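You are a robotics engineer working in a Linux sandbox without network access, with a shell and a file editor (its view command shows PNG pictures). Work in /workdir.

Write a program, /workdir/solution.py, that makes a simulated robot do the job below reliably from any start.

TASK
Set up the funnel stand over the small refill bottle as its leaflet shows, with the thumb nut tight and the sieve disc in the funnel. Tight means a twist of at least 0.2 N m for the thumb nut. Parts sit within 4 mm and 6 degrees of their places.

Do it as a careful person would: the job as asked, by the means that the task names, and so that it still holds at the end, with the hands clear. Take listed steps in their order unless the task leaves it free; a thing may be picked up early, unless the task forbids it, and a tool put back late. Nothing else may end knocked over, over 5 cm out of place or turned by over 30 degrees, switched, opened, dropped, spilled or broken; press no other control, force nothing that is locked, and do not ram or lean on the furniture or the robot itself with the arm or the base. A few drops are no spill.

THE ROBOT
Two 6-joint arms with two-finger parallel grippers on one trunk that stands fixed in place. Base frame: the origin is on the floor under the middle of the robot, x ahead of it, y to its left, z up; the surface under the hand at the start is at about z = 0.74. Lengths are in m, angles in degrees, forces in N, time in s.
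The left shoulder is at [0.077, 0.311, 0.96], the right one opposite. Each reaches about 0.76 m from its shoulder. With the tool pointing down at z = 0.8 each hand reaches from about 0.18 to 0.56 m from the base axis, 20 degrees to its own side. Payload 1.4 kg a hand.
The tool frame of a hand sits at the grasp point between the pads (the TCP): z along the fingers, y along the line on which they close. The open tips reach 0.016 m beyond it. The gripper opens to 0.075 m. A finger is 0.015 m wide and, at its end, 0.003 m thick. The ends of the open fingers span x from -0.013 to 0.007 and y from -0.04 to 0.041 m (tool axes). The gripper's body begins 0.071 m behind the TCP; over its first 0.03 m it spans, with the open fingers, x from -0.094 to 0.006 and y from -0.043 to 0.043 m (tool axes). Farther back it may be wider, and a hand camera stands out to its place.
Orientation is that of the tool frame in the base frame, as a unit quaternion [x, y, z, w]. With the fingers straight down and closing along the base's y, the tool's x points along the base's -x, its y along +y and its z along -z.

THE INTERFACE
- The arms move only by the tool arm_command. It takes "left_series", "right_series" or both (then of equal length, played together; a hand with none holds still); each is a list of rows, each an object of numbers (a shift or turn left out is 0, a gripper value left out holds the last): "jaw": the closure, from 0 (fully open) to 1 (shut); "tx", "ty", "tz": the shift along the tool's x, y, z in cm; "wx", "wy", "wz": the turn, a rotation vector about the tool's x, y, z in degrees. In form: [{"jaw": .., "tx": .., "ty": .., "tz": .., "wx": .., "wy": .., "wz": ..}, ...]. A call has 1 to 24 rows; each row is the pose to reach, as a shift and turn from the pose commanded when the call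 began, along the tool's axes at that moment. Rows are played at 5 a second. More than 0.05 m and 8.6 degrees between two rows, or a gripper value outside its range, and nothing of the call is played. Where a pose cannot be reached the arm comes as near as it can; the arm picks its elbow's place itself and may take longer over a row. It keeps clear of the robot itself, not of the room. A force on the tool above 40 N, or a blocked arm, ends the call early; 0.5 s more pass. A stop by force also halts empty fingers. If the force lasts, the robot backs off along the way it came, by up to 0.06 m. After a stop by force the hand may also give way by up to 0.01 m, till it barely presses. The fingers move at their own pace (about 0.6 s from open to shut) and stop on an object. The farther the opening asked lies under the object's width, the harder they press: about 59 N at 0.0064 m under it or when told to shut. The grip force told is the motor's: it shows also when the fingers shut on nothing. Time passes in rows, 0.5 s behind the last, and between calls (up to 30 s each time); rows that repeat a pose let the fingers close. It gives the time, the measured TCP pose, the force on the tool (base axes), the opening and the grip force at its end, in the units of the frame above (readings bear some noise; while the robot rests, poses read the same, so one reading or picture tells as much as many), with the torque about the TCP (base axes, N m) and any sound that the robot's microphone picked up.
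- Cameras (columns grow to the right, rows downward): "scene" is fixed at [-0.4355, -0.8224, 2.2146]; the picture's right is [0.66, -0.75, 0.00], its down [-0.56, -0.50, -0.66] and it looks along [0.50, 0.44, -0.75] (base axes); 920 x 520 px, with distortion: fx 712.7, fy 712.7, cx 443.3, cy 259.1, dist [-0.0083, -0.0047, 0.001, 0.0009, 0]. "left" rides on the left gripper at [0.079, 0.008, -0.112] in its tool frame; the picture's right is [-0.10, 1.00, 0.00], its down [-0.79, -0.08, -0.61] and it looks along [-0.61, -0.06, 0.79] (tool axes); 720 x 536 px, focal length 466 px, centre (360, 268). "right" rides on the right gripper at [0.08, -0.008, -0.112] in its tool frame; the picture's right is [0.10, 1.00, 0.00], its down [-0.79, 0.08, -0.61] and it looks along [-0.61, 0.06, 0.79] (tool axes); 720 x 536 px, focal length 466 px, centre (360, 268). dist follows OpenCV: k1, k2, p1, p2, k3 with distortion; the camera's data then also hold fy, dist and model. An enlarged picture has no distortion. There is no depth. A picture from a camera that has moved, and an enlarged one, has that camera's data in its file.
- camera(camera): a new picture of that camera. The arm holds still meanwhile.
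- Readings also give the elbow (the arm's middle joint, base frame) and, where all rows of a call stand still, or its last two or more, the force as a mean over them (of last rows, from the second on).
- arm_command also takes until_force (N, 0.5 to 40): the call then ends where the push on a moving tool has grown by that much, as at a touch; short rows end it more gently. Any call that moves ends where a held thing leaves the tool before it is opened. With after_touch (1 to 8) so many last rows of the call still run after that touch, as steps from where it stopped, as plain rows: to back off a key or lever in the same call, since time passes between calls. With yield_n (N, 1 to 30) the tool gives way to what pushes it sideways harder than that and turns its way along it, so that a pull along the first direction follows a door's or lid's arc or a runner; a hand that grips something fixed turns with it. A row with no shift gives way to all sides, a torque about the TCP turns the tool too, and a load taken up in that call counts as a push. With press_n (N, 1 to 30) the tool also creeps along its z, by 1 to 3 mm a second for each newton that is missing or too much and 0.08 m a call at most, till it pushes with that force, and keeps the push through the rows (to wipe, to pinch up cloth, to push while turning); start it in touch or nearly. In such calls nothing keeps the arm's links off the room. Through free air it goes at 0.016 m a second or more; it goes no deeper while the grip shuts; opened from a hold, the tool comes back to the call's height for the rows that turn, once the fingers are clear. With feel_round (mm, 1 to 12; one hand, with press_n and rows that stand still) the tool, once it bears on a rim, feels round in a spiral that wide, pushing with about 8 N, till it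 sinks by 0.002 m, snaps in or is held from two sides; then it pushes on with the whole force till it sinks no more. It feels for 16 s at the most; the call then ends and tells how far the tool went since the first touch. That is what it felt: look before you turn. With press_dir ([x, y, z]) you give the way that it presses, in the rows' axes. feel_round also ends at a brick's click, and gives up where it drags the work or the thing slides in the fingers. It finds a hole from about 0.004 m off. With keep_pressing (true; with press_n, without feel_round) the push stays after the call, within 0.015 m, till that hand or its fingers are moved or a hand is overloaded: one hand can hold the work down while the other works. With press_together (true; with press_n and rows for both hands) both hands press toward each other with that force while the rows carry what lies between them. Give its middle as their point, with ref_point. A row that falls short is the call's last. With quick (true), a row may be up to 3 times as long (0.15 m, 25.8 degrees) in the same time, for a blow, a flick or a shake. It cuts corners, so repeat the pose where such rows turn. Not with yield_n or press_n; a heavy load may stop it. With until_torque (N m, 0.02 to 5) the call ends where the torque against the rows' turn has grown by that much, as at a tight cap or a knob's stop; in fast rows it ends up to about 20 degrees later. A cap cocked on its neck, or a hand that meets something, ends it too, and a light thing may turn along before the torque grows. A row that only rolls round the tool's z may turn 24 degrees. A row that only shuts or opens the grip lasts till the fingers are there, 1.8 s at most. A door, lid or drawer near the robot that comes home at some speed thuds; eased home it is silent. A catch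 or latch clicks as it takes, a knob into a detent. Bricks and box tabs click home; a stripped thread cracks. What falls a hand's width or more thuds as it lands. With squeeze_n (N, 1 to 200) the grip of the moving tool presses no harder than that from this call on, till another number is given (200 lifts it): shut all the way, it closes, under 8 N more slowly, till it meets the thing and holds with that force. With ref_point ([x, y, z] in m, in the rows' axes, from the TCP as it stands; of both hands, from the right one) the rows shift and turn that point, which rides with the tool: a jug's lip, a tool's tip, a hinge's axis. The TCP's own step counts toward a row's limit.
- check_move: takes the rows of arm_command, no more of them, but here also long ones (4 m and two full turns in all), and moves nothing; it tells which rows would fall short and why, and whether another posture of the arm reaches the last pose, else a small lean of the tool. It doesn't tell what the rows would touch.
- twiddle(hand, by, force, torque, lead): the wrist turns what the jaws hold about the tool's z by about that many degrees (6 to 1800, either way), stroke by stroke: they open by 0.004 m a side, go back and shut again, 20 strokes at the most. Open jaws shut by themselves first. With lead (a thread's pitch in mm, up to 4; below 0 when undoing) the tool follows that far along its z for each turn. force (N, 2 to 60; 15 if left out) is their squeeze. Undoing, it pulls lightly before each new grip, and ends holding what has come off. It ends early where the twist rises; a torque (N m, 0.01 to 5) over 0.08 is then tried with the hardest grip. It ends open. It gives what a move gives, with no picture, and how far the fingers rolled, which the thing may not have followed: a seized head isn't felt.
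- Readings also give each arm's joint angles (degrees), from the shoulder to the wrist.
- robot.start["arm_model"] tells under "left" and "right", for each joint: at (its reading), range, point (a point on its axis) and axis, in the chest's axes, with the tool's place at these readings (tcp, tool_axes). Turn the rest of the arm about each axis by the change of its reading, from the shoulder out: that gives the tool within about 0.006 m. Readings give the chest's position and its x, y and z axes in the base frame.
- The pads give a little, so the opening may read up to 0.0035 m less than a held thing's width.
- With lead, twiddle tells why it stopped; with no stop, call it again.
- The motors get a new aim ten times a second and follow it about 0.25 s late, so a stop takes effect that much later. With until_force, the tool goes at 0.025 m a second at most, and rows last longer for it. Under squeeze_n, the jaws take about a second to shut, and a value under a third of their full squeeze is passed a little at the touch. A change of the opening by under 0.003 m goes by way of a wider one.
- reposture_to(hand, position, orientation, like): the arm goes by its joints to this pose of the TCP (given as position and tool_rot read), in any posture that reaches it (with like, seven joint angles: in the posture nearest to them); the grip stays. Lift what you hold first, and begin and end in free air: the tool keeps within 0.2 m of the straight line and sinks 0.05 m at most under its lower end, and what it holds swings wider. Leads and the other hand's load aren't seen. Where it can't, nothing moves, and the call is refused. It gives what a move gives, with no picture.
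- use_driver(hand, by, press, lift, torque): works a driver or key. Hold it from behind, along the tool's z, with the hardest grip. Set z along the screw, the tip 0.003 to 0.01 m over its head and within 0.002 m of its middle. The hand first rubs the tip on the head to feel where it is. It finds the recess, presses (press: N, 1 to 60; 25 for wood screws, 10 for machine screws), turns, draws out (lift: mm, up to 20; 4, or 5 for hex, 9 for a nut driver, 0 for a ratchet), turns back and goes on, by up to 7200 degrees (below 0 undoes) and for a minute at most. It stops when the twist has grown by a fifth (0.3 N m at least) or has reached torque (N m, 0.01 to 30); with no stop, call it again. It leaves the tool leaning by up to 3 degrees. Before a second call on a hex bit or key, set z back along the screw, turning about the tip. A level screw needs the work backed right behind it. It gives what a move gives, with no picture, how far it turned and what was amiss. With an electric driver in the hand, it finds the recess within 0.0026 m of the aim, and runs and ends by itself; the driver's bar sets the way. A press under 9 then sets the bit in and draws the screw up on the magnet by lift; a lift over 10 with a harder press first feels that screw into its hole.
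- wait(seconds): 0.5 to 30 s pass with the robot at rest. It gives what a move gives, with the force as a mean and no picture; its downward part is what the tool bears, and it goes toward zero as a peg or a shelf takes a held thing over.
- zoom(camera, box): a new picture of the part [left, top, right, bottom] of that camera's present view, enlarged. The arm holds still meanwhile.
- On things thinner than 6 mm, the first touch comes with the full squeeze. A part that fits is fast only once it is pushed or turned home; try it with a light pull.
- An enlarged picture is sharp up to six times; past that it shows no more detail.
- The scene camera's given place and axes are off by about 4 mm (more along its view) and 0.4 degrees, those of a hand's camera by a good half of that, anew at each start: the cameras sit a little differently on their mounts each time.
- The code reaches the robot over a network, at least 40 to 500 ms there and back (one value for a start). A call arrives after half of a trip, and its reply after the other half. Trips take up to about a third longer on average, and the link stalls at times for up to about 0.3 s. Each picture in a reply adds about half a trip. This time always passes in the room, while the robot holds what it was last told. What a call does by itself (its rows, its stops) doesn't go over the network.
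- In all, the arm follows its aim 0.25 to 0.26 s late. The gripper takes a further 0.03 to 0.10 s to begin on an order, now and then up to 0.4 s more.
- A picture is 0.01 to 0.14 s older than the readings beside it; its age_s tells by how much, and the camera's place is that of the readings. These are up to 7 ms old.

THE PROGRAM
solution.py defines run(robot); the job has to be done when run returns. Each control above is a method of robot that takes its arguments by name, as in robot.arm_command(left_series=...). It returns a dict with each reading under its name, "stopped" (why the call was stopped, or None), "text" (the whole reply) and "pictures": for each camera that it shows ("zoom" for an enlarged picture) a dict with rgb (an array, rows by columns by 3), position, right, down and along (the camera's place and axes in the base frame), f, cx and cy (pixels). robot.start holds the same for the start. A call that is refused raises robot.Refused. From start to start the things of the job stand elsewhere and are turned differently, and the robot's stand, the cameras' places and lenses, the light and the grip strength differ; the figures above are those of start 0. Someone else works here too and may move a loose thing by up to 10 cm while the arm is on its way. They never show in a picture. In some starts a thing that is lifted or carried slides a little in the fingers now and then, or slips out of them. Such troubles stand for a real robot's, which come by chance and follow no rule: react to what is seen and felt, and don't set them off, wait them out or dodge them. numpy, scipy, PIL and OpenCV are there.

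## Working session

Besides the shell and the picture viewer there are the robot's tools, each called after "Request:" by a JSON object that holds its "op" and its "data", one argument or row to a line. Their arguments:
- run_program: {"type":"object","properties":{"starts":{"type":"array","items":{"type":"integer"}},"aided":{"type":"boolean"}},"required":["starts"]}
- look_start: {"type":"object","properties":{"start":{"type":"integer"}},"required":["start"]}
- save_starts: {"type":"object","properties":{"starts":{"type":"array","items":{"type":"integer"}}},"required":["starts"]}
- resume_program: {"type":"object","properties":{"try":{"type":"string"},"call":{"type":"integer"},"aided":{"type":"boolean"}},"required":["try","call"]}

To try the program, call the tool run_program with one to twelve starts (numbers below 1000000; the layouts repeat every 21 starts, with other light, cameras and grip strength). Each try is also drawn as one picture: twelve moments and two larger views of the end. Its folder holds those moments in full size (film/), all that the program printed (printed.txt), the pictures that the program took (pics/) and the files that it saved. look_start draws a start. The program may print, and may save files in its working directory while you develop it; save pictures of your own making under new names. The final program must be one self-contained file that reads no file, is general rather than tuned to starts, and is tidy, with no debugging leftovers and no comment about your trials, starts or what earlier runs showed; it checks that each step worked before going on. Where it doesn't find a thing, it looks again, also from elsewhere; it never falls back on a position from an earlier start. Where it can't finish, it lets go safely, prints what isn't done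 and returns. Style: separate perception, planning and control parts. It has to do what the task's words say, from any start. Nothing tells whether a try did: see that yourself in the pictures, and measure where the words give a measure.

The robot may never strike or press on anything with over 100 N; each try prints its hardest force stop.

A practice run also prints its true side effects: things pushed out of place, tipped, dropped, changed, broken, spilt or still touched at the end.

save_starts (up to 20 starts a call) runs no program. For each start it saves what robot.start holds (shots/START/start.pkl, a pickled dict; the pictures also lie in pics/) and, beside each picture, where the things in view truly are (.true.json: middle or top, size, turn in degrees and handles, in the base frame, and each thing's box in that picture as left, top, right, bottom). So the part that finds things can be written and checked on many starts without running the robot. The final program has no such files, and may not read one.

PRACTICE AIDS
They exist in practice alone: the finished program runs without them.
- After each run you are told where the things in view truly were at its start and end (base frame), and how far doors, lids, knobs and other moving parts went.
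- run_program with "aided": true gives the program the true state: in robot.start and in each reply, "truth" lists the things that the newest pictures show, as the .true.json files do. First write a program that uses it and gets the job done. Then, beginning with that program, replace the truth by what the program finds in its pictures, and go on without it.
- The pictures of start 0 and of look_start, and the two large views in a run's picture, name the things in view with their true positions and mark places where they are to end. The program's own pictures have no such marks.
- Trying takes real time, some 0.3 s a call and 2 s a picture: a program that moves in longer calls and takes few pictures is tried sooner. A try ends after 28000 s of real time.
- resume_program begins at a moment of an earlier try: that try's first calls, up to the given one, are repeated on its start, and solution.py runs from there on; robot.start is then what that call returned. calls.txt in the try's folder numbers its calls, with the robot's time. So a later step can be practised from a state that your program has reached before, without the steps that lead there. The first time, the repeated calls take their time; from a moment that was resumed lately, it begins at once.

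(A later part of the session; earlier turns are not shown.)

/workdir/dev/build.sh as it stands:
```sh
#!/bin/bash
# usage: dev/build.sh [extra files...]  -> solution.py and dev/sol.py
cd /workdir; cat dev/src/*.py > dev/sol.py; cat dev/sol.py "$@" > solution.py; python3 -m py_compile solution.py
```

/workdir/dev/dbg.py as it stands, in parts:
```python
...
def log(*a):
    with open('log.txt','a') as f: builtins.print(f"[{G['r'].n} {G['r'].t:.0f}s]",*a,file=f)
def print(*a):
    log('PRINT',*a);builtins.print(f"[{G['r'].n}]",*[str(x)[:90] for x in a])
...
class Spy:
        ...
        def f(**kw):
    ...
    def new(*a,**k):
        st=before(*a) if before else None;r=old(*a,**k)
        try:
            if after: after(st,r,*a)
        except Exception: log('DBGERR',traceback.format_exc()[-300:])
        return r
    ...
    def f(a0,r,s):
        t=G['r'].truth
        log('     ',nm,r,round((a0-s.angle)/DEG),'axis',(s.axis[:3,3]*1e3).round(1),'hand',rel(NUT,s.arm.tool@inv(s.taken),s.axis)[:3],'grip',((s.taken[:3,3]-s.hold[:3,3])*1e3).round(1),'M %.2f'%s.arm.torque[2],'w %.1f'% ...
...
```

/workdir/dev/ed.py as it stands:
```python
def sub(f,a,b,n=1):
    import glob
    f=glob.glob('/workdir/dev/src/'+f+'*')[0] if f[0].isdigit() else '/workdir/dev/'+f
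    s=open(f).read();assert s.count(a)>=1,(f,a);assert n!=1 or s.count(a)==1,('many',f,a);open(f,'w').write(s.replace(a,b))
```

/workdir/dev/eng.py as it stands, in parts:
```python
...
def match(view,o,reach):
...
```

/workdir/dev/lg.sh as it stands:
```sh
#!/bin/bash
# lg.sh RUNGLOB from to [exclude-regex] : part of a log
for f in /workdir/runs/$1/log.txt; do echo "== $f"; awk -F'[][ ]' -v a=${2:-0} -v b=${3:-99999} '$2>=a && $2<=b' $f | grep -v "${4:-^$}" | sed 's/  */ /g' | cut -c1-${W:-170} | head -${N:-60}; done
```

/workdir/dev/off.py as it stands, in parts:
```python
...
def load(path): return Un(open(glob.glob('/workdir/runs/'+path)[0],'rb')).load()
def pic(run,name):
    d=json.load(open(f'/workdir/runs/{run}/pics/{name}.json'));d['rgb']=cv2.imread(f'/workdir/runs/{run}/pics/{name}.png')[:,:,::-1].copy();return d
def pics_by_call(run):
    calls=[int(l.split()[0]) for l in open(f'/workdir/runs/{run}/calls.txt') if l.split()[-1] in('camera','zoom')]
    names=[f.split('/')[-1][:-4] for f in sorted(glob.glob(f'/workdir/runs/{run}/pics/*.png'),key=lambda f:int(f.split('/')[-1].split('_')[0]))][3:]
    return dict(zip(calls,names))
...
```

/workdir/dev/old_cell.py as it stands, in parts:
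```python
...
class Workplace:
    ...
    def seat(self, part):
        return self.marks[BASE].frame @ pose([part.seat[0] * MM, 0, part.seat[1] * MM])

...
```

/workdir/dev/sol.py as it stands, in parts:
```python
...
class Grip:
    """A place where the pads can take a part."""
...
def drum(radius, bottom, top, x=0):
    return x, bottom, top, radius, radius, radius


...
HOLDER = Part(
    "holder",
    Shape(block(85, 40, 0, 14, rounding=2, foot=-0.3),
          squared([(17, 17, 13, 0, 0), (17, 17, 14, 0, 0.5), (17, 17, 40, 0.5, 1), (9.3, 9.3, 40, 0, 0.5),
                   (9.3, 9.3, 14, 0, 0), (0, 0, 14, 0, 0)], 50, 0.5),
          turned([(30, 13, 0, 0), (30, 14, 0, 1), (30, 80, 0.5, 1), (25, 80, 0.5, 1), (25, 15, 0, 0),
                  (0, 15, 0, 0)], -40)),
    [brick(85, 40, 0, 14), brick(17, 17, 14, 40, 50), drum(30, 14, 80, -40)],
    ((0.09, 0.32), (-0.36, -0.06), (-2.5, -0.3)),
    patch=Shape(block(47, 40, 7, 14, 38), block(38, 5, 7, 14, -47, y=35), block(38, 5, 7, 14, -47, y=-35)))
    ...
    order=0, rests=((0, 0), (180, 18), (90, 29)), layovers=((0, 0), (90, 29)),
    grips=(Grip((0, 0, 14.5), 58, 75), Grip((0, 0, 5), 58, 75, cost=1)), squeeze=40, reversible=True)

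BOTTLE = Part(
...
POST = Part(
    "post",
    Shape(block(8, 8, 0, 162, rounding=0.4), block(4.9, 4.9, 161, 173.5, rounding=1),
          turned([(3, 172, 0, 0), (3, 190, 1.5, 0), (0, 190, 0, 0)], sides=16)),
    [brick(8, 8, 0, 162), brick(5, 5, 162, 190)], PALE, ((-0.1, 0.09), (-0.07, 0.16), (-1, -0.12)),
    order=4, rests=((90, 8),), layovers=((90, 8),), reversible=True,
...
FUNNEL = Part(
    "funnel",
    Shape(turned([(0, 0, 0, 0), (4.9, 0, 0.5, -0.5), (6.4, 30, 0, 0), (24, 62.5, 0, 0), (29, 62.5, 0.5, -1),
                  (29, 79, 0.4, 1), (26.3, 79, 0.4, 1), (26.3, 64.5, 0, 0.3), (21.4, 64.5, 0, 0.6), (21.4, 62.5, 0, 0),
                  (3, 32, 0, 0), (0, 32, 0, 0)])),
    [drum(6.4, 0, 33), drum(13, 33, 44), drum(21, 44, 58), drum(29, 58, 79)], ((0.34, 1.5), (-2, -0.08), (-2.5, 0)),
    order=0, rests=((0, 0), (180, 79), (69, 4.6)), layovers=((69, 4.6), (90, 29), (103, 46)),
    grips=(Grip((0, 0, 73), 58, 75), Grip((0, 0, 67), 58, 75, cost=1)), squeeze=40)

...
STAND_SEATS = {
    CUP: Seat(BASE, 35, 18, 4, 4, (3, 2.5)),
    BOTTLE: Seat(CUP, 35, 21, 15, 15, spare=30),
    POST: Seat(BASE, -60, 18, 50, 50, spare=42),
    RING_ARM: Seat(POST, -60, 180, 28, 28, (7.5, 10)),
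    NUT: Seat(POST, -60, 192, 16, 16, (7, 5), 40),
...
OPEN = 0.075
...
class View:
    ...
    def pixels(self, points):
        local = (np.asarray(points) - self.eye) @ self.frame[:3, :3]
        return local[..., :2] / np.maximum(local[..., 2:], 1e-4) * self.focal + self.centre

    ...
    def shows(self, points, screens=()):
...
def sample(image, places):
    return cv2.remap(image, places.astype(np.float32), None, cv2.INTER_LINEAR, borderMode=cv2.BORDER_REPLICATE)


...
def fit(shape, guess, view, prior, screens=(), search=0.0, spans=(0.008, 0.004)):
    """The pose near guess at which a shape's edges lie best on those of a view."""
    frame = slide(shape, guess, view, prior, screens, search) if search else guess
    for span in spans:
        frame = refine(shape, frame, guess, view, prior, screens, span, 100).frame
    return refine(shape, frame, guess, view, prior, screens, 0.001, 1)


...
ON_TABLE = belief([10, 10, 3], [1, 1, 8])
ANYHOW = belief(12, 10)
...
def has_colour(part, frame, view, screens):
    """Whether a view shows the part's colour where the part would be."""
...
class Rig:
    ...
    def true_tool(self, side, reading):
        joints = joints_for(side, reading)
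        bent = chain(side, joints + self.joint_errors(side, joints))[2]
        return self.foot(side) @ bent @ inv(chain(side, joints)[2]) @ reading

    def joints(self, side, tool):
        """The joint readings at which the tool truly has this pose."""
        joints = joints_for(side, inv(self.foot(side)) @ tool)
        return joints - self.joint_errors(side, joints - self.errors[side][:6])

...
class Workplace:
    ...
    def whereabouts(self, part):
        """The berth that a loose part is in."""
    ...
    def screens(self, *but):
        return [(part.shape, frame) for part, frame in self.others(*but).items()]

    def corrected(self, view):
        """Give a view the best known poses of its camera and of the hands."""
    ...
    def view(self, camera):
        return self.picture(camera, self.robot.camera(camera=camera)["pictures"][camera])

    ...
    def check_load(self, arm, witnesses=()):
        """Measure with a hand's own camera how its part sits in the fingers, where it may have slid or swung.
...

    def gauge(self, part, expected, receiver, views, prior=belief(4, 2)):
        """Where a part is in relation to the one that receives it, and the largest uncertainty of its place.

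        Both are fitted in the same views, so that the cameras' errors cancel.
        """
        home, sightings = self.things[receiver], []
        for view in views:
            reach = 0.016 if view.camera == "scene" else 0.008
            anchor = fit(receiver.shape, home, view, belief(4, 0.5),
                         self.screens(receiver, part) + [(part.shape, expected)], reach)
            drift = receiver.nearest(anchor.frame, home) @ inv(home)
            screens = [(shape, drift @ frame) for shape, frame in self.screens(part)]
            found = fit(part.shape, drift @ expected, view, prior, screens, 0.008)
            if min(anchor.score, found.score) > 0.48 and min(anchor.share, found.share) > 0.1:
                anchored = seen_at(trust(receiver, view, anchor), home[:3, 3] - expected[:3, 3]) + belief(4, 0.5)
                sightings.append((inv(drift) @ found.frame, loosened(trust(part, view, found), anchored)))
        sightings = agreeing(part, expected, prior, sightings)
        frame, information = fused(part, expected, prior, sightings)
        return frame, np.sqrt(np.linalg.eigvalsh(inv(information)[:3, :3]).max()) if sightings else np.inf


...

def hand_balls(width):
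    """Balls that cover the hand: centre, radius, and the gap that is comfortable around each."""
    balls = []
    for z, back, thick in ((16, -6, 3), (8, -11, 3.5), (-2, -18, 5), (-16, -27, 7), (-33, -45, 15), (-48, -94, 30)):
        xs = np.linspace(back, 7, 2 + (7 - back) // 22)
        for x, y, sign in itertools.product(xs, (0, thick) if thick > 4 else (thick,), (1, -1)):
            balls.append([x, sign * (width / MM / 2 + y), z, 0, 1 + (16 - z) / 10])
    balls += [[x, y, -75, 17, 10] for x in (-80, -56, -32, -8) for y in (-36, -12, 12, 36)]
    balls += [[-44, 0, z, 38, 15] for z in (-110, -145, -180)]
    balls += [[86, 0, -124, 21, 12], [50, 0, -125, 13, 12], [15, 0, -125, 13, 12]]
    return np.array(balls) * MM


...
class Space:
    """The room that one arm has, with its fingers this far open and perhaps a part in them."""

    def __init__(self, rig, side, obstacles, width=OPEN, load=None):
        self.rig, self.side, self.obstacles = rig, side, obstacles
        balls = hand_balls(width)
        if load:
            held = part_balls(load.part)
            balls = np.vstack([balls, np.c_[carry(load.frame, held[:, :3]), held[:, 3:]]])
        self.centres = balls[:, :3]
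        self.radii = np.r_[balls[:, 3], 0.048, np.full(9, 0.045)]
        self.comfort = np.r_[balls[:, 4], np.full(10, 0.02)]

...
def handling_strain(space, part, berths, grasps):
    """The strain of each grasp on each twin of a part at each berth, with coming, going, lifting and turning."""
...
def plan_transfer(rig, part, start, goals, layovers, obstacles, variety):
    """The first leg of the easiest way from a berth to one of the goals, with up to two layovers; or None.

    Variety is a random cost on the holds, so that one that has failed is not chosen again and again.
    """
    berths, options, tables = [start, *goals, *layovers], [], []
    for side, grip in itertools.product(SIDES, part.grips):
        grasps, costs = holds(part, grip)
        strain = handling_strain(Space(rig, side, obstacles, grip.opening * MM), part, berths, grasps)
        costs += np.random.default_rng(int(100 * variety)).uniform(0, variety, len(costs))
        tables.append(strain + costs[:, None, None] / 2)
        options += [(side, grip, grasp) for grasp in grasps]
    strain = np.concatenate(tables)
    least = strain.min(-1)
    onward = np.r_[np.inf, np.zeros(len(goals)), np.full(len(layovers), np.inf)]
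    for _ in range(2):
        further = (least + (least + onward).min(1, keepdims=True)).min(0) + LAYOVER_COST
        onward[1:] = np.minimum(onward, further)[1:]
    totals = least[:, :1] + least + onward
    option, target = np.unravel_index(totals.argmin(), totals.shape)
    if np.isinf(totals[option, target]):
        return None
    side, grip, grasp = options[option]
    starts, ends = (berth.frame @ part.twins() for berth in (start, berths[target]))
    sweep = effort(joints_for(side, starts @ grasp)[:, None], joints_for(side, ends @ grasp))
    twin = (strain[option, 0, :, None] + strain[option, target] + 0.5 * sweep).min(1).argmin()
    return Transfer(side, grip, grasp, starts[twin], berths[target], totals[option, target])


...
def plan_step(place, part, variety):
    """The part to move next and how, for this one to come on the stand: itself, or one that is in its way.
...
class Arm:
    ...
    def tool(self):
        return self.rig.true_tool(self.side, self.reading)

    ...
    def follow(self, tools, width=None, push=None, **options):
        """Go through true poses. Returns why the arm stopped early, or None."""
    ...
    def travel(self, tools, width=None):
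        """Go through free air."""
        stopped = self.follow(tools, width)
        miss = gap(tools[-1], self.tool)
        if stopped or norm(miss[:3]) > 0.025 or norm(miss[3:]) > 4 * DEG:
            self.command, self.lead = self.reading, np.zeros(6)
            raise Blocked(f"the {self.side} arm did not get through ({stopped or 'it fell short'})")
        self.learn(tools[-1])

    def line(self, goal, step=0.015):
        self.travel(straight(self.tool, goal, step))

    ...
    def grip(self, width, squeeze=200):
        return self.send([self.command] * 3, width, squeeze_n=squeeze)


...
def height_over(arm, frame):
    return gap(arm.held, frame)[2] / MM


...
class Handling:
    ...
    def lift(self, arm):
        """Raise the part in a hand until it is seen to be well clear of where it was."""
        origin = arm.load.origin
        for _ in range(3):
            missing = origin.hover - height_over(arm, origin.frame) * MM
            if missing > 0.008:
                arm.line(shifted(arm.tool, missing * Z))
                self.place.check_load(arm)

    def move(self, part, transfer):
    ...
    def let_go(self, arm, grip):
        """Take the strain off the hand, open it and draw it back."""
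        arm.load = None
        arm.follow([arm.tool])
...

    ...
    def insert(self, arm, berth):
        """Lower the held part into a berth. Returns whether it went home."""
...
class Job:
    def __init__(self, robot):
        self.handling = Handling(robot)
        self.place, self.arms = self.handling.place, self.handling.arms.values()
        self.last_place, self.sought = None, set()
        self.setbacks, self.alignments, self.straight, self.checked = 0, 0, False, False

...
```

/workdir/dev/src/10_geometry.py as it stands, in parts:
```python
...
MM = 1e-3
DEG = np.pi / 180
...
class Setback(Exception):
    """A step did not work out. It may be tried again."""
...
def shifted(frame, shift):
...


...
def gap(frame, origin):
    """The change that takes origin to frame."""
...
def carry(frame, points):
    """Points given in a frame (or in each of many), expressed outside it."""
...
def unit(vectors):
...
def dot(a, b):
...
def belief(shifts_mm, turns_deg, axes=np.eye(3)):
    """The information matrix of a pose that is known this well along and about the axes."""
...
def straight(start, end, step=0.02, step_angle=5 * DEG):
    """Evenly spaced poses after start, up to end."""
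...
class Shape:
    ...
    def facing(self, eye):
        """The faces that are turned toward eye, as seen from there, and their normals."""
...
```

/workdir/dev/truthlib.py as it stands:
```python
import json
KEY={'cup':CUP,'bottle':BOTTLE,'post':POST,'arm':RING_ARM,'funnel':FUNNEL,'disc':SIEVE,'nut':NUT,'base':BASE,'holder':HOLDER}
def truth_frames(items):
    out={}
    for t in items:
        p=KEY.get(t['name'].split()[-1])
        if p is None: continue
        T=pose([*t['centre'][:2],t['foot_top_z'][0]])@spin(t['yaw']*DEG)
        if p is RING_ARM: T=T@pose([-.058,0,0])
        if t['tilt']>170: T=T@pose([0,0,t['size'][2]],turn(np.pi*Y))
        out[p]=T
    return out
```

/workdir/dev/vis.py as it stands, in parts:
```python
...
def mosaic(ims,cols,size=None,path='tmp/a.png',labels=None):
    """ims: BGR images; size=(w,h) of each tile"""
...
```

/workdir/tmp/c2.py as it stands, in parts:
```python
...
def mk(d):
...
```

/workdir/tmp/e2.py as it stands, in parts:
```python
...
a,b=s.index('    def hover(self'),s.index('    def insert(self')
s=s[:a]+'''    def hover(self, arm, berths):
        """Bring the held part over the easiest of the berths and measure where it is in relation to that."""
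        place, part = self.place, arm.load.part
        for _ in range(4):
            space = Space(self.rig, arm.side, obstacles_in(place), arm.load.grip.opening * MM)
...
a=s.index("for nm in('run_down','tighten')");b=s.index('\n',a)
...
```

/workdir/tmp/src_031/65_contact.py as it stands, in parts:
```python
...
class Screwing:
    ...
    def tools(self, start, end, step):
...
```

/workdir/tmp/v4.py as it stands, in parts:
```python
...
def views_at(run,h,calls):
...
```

View /workdir/tmp/a.png

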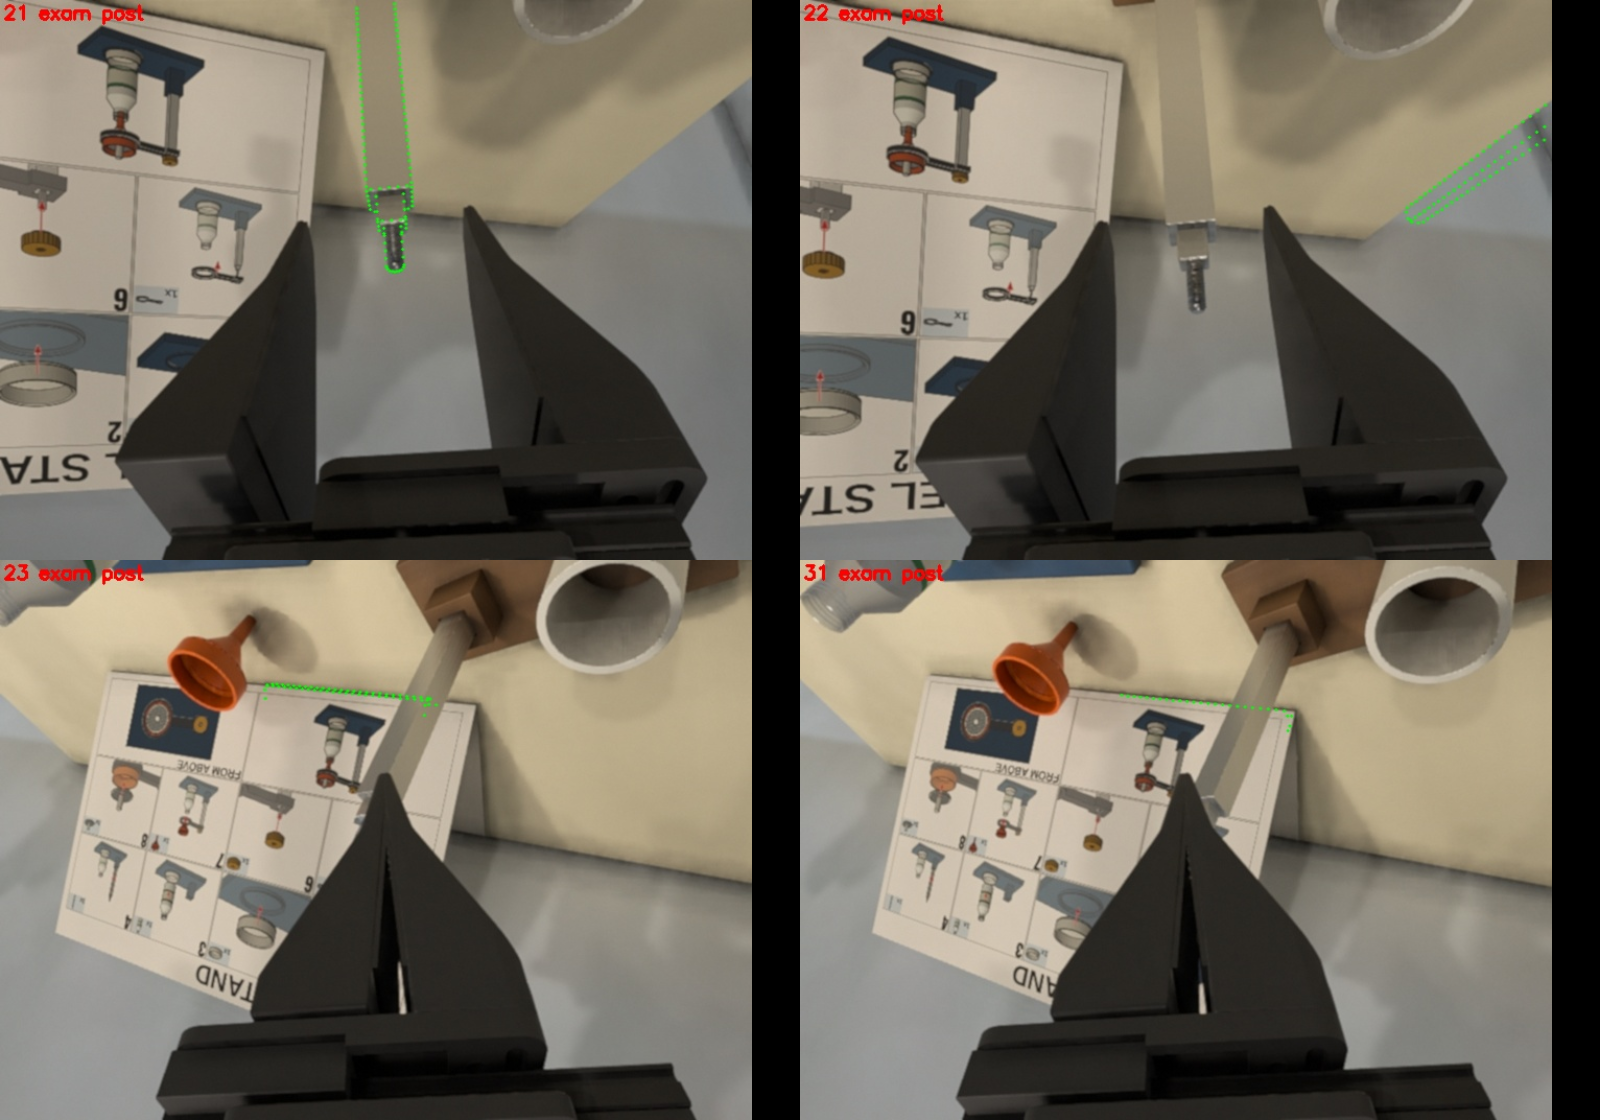

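```bash
cd /workdir; python tmp/c1.py post | tail -1; cat > tmp/p1.py <<'E'
import sys;sys.path.insert(0,'/workdir/tmp')
from c2 import *
def cols(part,frame,view):
    patch,eye=part.shape,carry(inv(frame),view.eye);faces,normals=patch.facing(eye)
    pts,areas=carry(frame,eye+faces.mean(1)),-dot(normals,unit(faces.mean(1)));areas=areas*view.shows(pts)
    r,g,b=(np.log(sample(view.soft,view.pixels(pts)[None]))[0]-view.table_colour).T;i=np.argsort(-areas)[:2]
    return np.c_[r-g,b-g,(r+g+b)/3,areas/areas.sum()][i].round(2).tolist()
run='038_start133'
for j,c in((116,121),(116,123),(145,150),(158,162)):
    j=max(x for x in [int(f.split('job')[1][:-4]) for f in glob.glob(f'runs/{run}/job*')] if x<c)
    h,_=load(f'{run}/job{j}.pkl');v=views_at(run,h,[c])[0];v.screens=[];f=h.place.loose[POST];sc=h.place.screens(POST)
    fs=[fit(POST.shape,f,v,p,sc,.01) for p in(ON_TABLE,ANYHOW)];print(c,['%.2f'%x.score for x in fs],has_colour(POST,fs[0].frame,v,sc),cols(POST,fs[0].frame,v))
out=[]
for d in pickle.load(open('tmp/set_post.pkl','rb')):
    if d['prev'] is None or d['tilt']>5 or d['ttilt']>5 or d['prev'][2,2]<.9: continue
    v=mk(d);f=d['prev'].copy();f[:3,3]=d['at'];a=fit(POST.shape,f,v,ON_TABLE,(),.005)
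    out.append((round(a.score,2),bool(has_colour(POST,a.frame,v,())),d['run'],d['call'],cols(POST,a.frame,v)))
print(len(out),sum(o[1] for o in out),np.percentile([o[0] for o in out],[1,5,20,50]))
for o in sorted(o for o in out if not o[1])[:12]: print(o)
E
python tmp/p1.py; python - <<'E'
import sys;sys.path.insert(0,'/workdir/dev')
from off import *
run='038_start130';m=pics_by_call(run);run2='038_start131';m2=pics_by_call(run2)
ims=[pic(run,m[c])['rgb'][:,:,::-1].copy() for c in (472,478,480)]
mosaic(ims,3,(560,417),'/workdir/tmp/a.png')
E
```

```text
235 Counter({(0, 0): 187, (90, 90): 42, (90, 60): 3, (90, 0): 2, (75, 60): 1})
121 ['0.69', '0.71'] False [[0.0, 0.01, -0.07, 0.81], [-0.01, 0.06, -0.3, 0.05]]
123 ['0.64', '0.67'] False [[0.01, 0.02, -0.06, 0.82], [-0.02, 0.06, -0.36, 0.05]]
150 ['0.65', '0.66'] False [[0.01, 0.01, -0.06, 0.82], [-0.01, 0.07, -0.31, 0.05]]
162 ['0.66', '0.66'] False [[0.01, 0.01, -0.07, 0.82], [-0.02, 0.06, -0.32, 0.05]]
182 165 [0.7 0.7 0.8 0.8]
(np.float64(0.69), False, '038_start133', 148, [[0.01, 0.01, -0.08, 0.81], [-0.02, 0.05, -0.33, 0.05]])
(np.float64(0.7), False, '038_start133', 121, [[0.0, 0.01, -0.07, 0.81], [-0.01, 0.06, -0.3, 0.05]])
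(np.float64(0.7), False, '038_start133', 160, [[0.01, -0.0, -0.06, 0.81], [-0.02, 0.04, -0.31, 0.05]])
(np.float64(0.72), False, '037_start112', 124, [[-0.0, 0.0, -0.08, 0.82], [-0.02, 0.03, -0.3, 0.05]])
(np.float64(0.74), False, '037_start112', 122, [[0.0, -0.0, -0.08, 0.81], [-0.01, 0.03, -0.29, 0.05]])
(np.float64(0.75), False, '030_start7', 122, [[0.0, -0.0, -0.1, 0.79], [-0.02, 0.06, -0.33, 0.05]])
(np.float64(0.76), False, '032_start7', 131, [[0.01, 0.01, -0.07, 0.82], [-0.01, 0.05, -0.36, 0.05]])
(np.float64(0.76), False, '038_start134', 125, [[0.02, -0.0, -0.07, 0.82], [-0.03, 0.06, -0.32, 0.05]])
(np.float64(0.77), False, '030_start7', 120, [[0.01, 0.0, -0.08, 0.78], [-0.02, 0.04, -0.27, 0.05]])
(np.float64(0.78), False, '035_start7', 125, [[0.01, 0.01, -0.07, 0.82], [-0.01, 0.05, -0.36, 0.05]])
(np.float64(0.79), False, '038_start134', 123, [[0.02, 0.0, -0.08, 0.81], [-0.01, 0.04, -0.31, 0.05]])
(np.float64(0.81), False, '032_start7', 129, [[0.01, 0.01, -0.05, 0.81], [-0.01, 0.05, -0.31, 0.05]])
```

View /workdir/tmp/a.png

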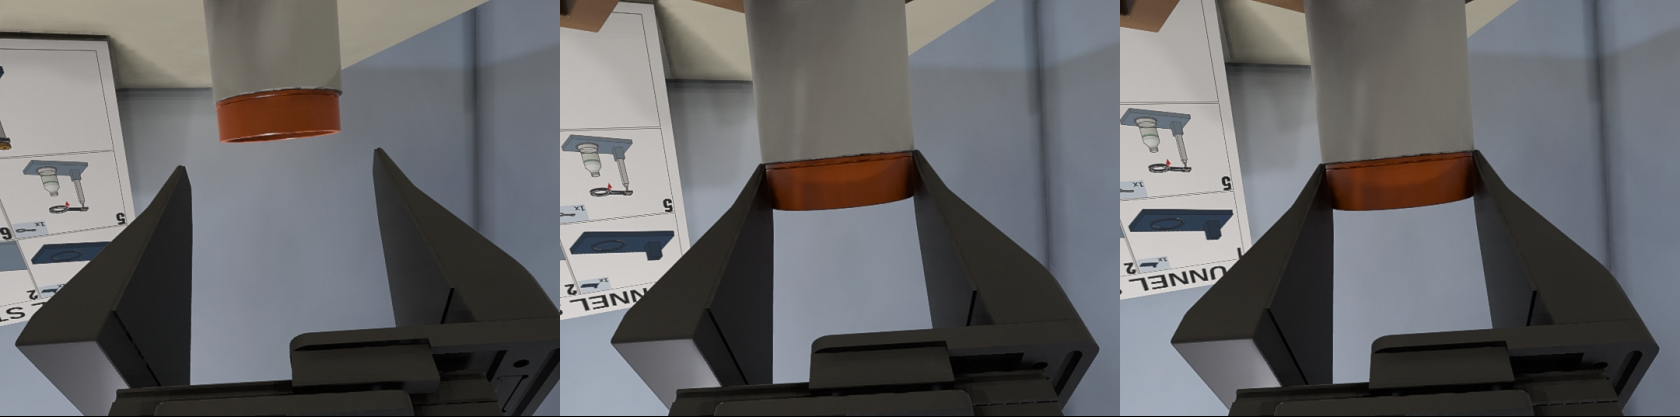

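```bash
cd /workdir; cat > tmp/h1.py <<'E'
import sys,re;sys.path.insert(0,'/workdir/tmp')
from v4 import *
out=[]
for d in sorted(glob.glob('runs/03[6-8]_start*')):
    run=d[5:];J=pickle.load(open(d+'/joints.pkl','rb'));cur=None
    for l in open(d+'/log.txt'):
        n=int(l[1:].split()[0]) if l[0]=='[' else 0
        if 'TAKE funnel' in l or 'TAKE post' in l: cur=[n,FUNNEL if 'funnel' in l.split('TAKE')[1][:8] else POST,None]
        elif 'TAKE' in l: cur=None
        elif cur and ' grip w' in l: cur[2]=n
        elif cur and cur[2] and ' load ' in l:
            h,_=load(f'{run}/job{cur[0]}.pkl');p=cur[1]
            if h.place.whereabouts(p).seat.receiver is HOLDER:
                a=[j for j in J if j[0]<=cur[2]][-1];b=[j for j in J if j[0]<=n][-1]
                drift=h.rig.true_tool(a[1],b[5])@inv(h.rig.true_tool(a[1],a[5]));v=views_at(run,h,[n])[0];v.hands=[(a[1],b[5],.057 if p is FUNNEL else .016)];h.place.corrected(v)
                H=h.place.loose[HOLDER];sc=[(p.shape,drift@h.place.loose[p])]
                f=[fit(HOLDER.shape,F,v,belief(4,2),sc,.01) for F in(H,drift@H)]
                out.append((round(f[1].score,2),round(f[1].share,2),round(f[1].evidence),'|',round(f[0].score,2),round(f[0].share,2),round(f[0].evidence),p.name,run,n))
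            cur=None
print(len(out))
for o in sorted(out,key=lambda o:-o[2])[:9]: print(*o)
for o in out:
    if '130' in o[8]: print('>>',*o)
E
python tmp/h1.py
```

```text
47
0.78 0.25 50 | 0.09 0.17 -37 funnel 038_start130 478
0.0 0.0 0 | 0.0 0.0 0 post 036_start111 130
0.0 0.0 0 | 0.0 0.0 0 post 038_start132 144
0.0 0.0 0 | 0.0 0.0 0 post 038_start133 191
0.43 0.14 -2 | 0.0 0.0 0 post 038_start130 125
0.41 0.17 -3 | 0.84 0.16 19 post 037_start115 128
0.35 0.15 -8 | 0.86 0.1 21 post 036_start108 125
0.36 0.24 -11 | 0.0 0.0 0 funnel 036_start109 441
0.29 0.18 -14 | 0.91 0.04 9 post 036_start103 127
>> 0.43 0.14 -2 | 0.0 0.0 0 post 038_start130 125
>> 0.78 0.25 50 | 0.09 0.17 -37 funnel 038_start130 478
```

```bash
cd /workdir; cat > tmp/e.py <<'E'
import sys;sys.path.insert(0,'/workdir/dev')
from ed import sub
sub('20','(-0.07, 0.16), (-1, -0.12))','(-0.07, 0.16), (-1, -0.04))')
sub('20','grips=(Grip((0, 0, 73), 58, 75), Grip((0, 0, 67), 58, 75, cost=1))','grips=(Grip((0, 0, 73), 58, 75), Grip((0, 0, 77), 58, 75, cost=0.15), Grip((0, 0, 67), 58, 75, cost=1)),\n    ')
sub('20','''cost=1)),
    , squeeze=40)''','''cost=1)),
    squeeze=40)''')
sub('20','''drum(30, 14, 80, -40)],
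''','''drum(32, 14, 84, -40)],     # the shut fingers must miss the tube
''')
sub('50','''def hand_balls(width):
    """Balls that cover the hand: centre, radius, and the gap that is comfortable around each."""
''','''def hand_balls(width, shut=None):
    """Balls that cover the hand, perhaps also as it shuts to a width: centre, radius, and the comfortable gap."""
''')
sub('50','''        for x, y, sign in itertools.product(xs, (0, thick) if thick > 4 else (thick,), (1, -1)):
            balls.append([x, sign * (width / MM / 2 + y), z, 0, 1 + (16 - z) / 10])
''','''        for x, y, sign in itertools.product(xs, ((shut or width) / MM / 2, width / MM / 2 + thick), (1, -1)):
            balls.append([x, sign * y, z, 0, 1 + (16 - z) / 10])
''')
sub('50','''width=OPEN, load=None):
        self.rig, self.side, self.obstacles = rig, side, obstacles
        balls = hand_balls(width)''','''width=OPEN, load=None, shut=None):
        self.rig, self.side, self.obstacles = rig, side, obstacles
        balls = hand_balls(width, shut)''')
sub('55','''        strain = handling_strain(Space(rig, side, obstacles, grip.opening * MM), part, berths, grasps)
''','''        space = Space(rig, side, obstacles, grip.opening * MM, shut=grip.width * MM)
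        strain = handling_strain(space, part, berths, grasps)
''')
sub('40','''    def gauge(self''','''    def carries_holder(self, arm, start, view):
        """Whether a view shows that the holder has come along with a hand since that had the pose start."""
        frame = arm.tool @ inv(start) @ self.loose[HOLDER]
        found = fit(HOLDER.shape, frame, view, belief(4, 2), [(arm.load.part.shape, arm.held)], 0.01)
        return found.score > 0.62 and found.evidence > 15

    def gauge(self''')
sub('70','''        origin = arm.load.origin
        for _ in range(3):
            missing = origin.hover - height_over(arm, origin.frame) * MM
            if missing > 0.008:
                arm.line(shifted(arm.tool, missing * Z))
                self.place.check_load(arm)
''','''        load, start = arm.load, arm.tool
        for _ in range(3):
            missing = load.origin.hover - height_over(arm, load.origin.frame) * MM
            if missing < 0.008:
                break
            arm.line(shifted(arm.tool, missing * Z))
            view = self.place.check_load(arm)
            if load.origin.seat.receiver is HOLDER and self.place.carries_holder(arm, start, view):
                arm.follow(straight(arm.tool, start, 0.006))
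                self.place.loose[load.part] = load.origin.frame
                self.let_go(arm, load.grip)
                raise Setback(f"the holder came up with the {load.part.name}")
''')
sub('60','''        """Go through free air."""
        stopped = self.follow(tools, width)
        miss = gap(tools[-1], self.tool)
        if stopped or norm(miss[:3]) > 0.025 or norm(miss[3:]) > 4 * DEG:
''','''        """Go through free air. An arm that is held up backs off along its way."""
        way = np.array([self.tool, *tools])
        stopped = self.follow(tools, width)
        miss = gap(tools[-1], self.tool)
        if stopped or norm(miss[:3]) > 0.025 or norm(miss[3:]) > 4 * DEG:
            if not stopped:
                reached = norm(way[:, :3, 3] - self.tool[:3, 3], axis=1).argmin()
                self.follow(way[max(reached - 3, 0):][::-1])
''')
E
python tmp/e.py; dev/build.sh dev/dbg.py; awk 'length>120{print FILENAME": "FNR": "length": "$0}' dev/src/*.py; cat > tmp/h2.py <<'E'
import sys,re;sys.path.insert(0,'/workdir/dev')
from off import *
for d in sorted(glob.glob('runs/038_start*'))+sorted(glob.glob('runs/037_start11[2-8]')):
    run=d[5:];row=[]
    for l in open(d+'/log.txt'):
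        r=re.match(r'\[(\d+) .*TAKE (.*) (left|right) (\d) lean (\S+) cost (\S+)',l)
        if r:
            h,v=load(f'{run}/job{r[1]}.pkl');p=[q for q in STAND_SEATS if q not in h.place.mounted][0]
            if v['setbacks']>1: continue
            q,t=plan_step(h.place,p,0);new=None if t is None else (q.name,t.side,str(q.grips.index(t.grip)),str(round(np.arcsin(-(t.start@t.hold)[2,0])/DEG)),'%.1f'%t.cost)
            if new!=r.groups()[1:]: row.append(' '.join(r.groups()[1:])+' => '+' '.join(new[1:] if new else ['NONE']))
    print(run,row)
E
time python tmp/h2.py
```

```text
038_start124 []
038_start125 []
038_start126 []
038_start127 ['funnel left 0 23 0.0 => left 1 23 0.2', 'funnel left 0 38 0.2 => left 1 38 0.4']
038_start128 []
038_start129 ['funnel left 1 -23 5.3 => left 2 -23 5.1']
038_start130 ['funnel left 0 60 1.4 => left 1 60 1.6', 'funnel left 0 60 1.4 => left 1 60 1.6']
038_start131 []
038_start132 ['funnel left 0 30 0.1 => left 1 30 0.2', 'funnel left 0 60 1.2 => left 1 60 1.3']
038_start133 []
038_start134 []
038_start141 ['funnel left 0 23 0.0 => left 1 22 0.2', 'funnel left 0 53 0.8 => left 1 53 0.9']
037_start112 []
037_start113 []
037_start114 []
037_start115 ['funnel left 0 22 0.0 => left 1 22 0.2', 'funnel left 0 30 0.1 => left 1 30 0.2']
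037_start116 []
037_start117 ['funnel left 0 60 1.2 => left 1 60 1.4']
037_start118 []
real	3m47.406s
user	3m17.479s
sys	0m29.952s
```

```bash
cd /workdir; W=190 N=16 dev/lg.sh '038_start128' 200 225 'descend\|MOVE cpu\|  left \|  right \|  scene '; grep "TAKE\|screw\|twist\|insert False" runs/038_start141/log.txt | cut -c1-70 | tr '\n' ';'
```

```text
== /workdir/runs/038_start128/log.txt
[200 499s] load |68 77 65 |68 77 65 |18 40 36 |30 25 32 |28 24 20 |24 24 30 |30 23 0 |20 19 20 [ 0.4 -1.4 -0.5 -0.1 0.1 -0.2] w 14.8 d40
[200 499s] gauge ring arm [-0.5 -0.1 -1.7 0.2 -0.3 -0.2] sd 1.5 T:[0.521, -0.096, 0.972] y-90.0 t1
[206 510s] carry 10 [ 0. -0.7 12.2 -0.3 0. 0. ] M 0.03 w 14.8 
[207 513s] carry 10 [-1.3 -0.1 1.2 0.2 0.1 0.2] M 0.06 w 14.8 
[208 516s] carry 10 [-0.2 0.7 2.1 0.3 0.1 0. ] M 0.03 w 14.8 
[209 521s] carry 20 [ 0.5 0.6 1.7 0.1 0.1 -0.1] M 0.00 w 14.8 
[209 521s] insert True
[215 525s] gauge ring arm [-0.2 0.2 7.7 0.2 4.5 -0.2] sd 1.5 T:[0.52, -0.099, 0.923] y-90.0 t5
[215 525s] PRINT Setback: the ring arm does not sit right.
[215 525s] TAKE ring arm right 0 lean 49 cost 0.9 -> post
[219 537s] examine ring arm 0.75/0.94 0.75/0.94 ('at', [519.0, -38.0, 923.0], 'tilt', 5, 'd', [-0.1, -2.0, -4.9, 0.4, 0.1, 0.2]) T:[0.52, -0.099, 0.923] y-90.0 t5 d47
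[221 539s] examine ring arm 0.68/0.98 0.69/0.98 ('at', [518.0, -36.0, 923.0], 'tilt', 5, 'd', [-1.5, 1.9, 0.5, 0.1, 0.1, 0.2]) T:[0.52, -0.099, 0.923] y-90.0 t5 d48
[49 170s] TAKE drip cup right 0 lean 22 cost 0.0 -> base;[80 222s] TAKE bottle right 0 lean 23 cost 0.0 -> drip cup;[115 285s] TAKE post left 0 lean 45 cost 0.5 -> base;[153 355s] TAKE funnel left 0 lean 23 cost 0.0 -> holder;[184 405s] TAKE ring arm left 0 lean 22 cost 2.3 -> (array([0.5, 0.1, ;[209 449s] TAKE ring arm right 2 lean 30 cost 1.1 -> post;[247 514s] TAKE thumb nut right 0 lean 38 cost 0.3 -> post;[274 578s]  insert False;[289 596s]  screw 45 -35;[502 953s]  screwed True;[525 992s]  twist 4.8 [ 6.3 -1.5  0.7 -0.5  0.3  5.5] M -0.36 T:[0.523;[528 996s] TAKE thumb nut right 0 lean 37 cost 0.3 -> post;[536 1007s]  screw 45 -40;[548 1022s]  screwed True;[558 1043s] TAKE funnel left 0 lean 53 cost 0.8 -> ring arm;[596 1104s] TAKE sieve disc right 0 lean 30 cost 0.1 -> funnel;
```

```bash
cd /workdir; ls; ls runs | tail -5; wc -l dev/src/*; cat dev/build.sh
```

```text
__pycache__
dev
layouts.json
pics
runs
shots
solution.py
start0
tmp
038_start131
038_start132
038_start133
038_start134
038_start141
   251 dev/src/10_geometry.py
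   299 dev/src/20_parts.py
   206 dev/src/30_vision.py
   167 dev/src/32_finding.py
   122 dev/src/35_rig.py
   232 dev/src/40_workplace.py
   143 dev/src/50_planning.py
    86 dev/src/52_looks.py
   177 dev/src/55_transfers.py
   128 dev/src/60_control.py
   123 dev/src/65_contact.py
   330 dev/src/70_handling.py
    86 dev/src/80_job.py
  2350 total
#!/bin/bash
# usage: dev/build.sh [extra files...]  -> solution.py and dev/sol.py
cd /workdir; cat dev/src/*.py > dev/sol.py; cat dev/sol.py "$@" > solution.py; python3 -m py_compile solution.py
```

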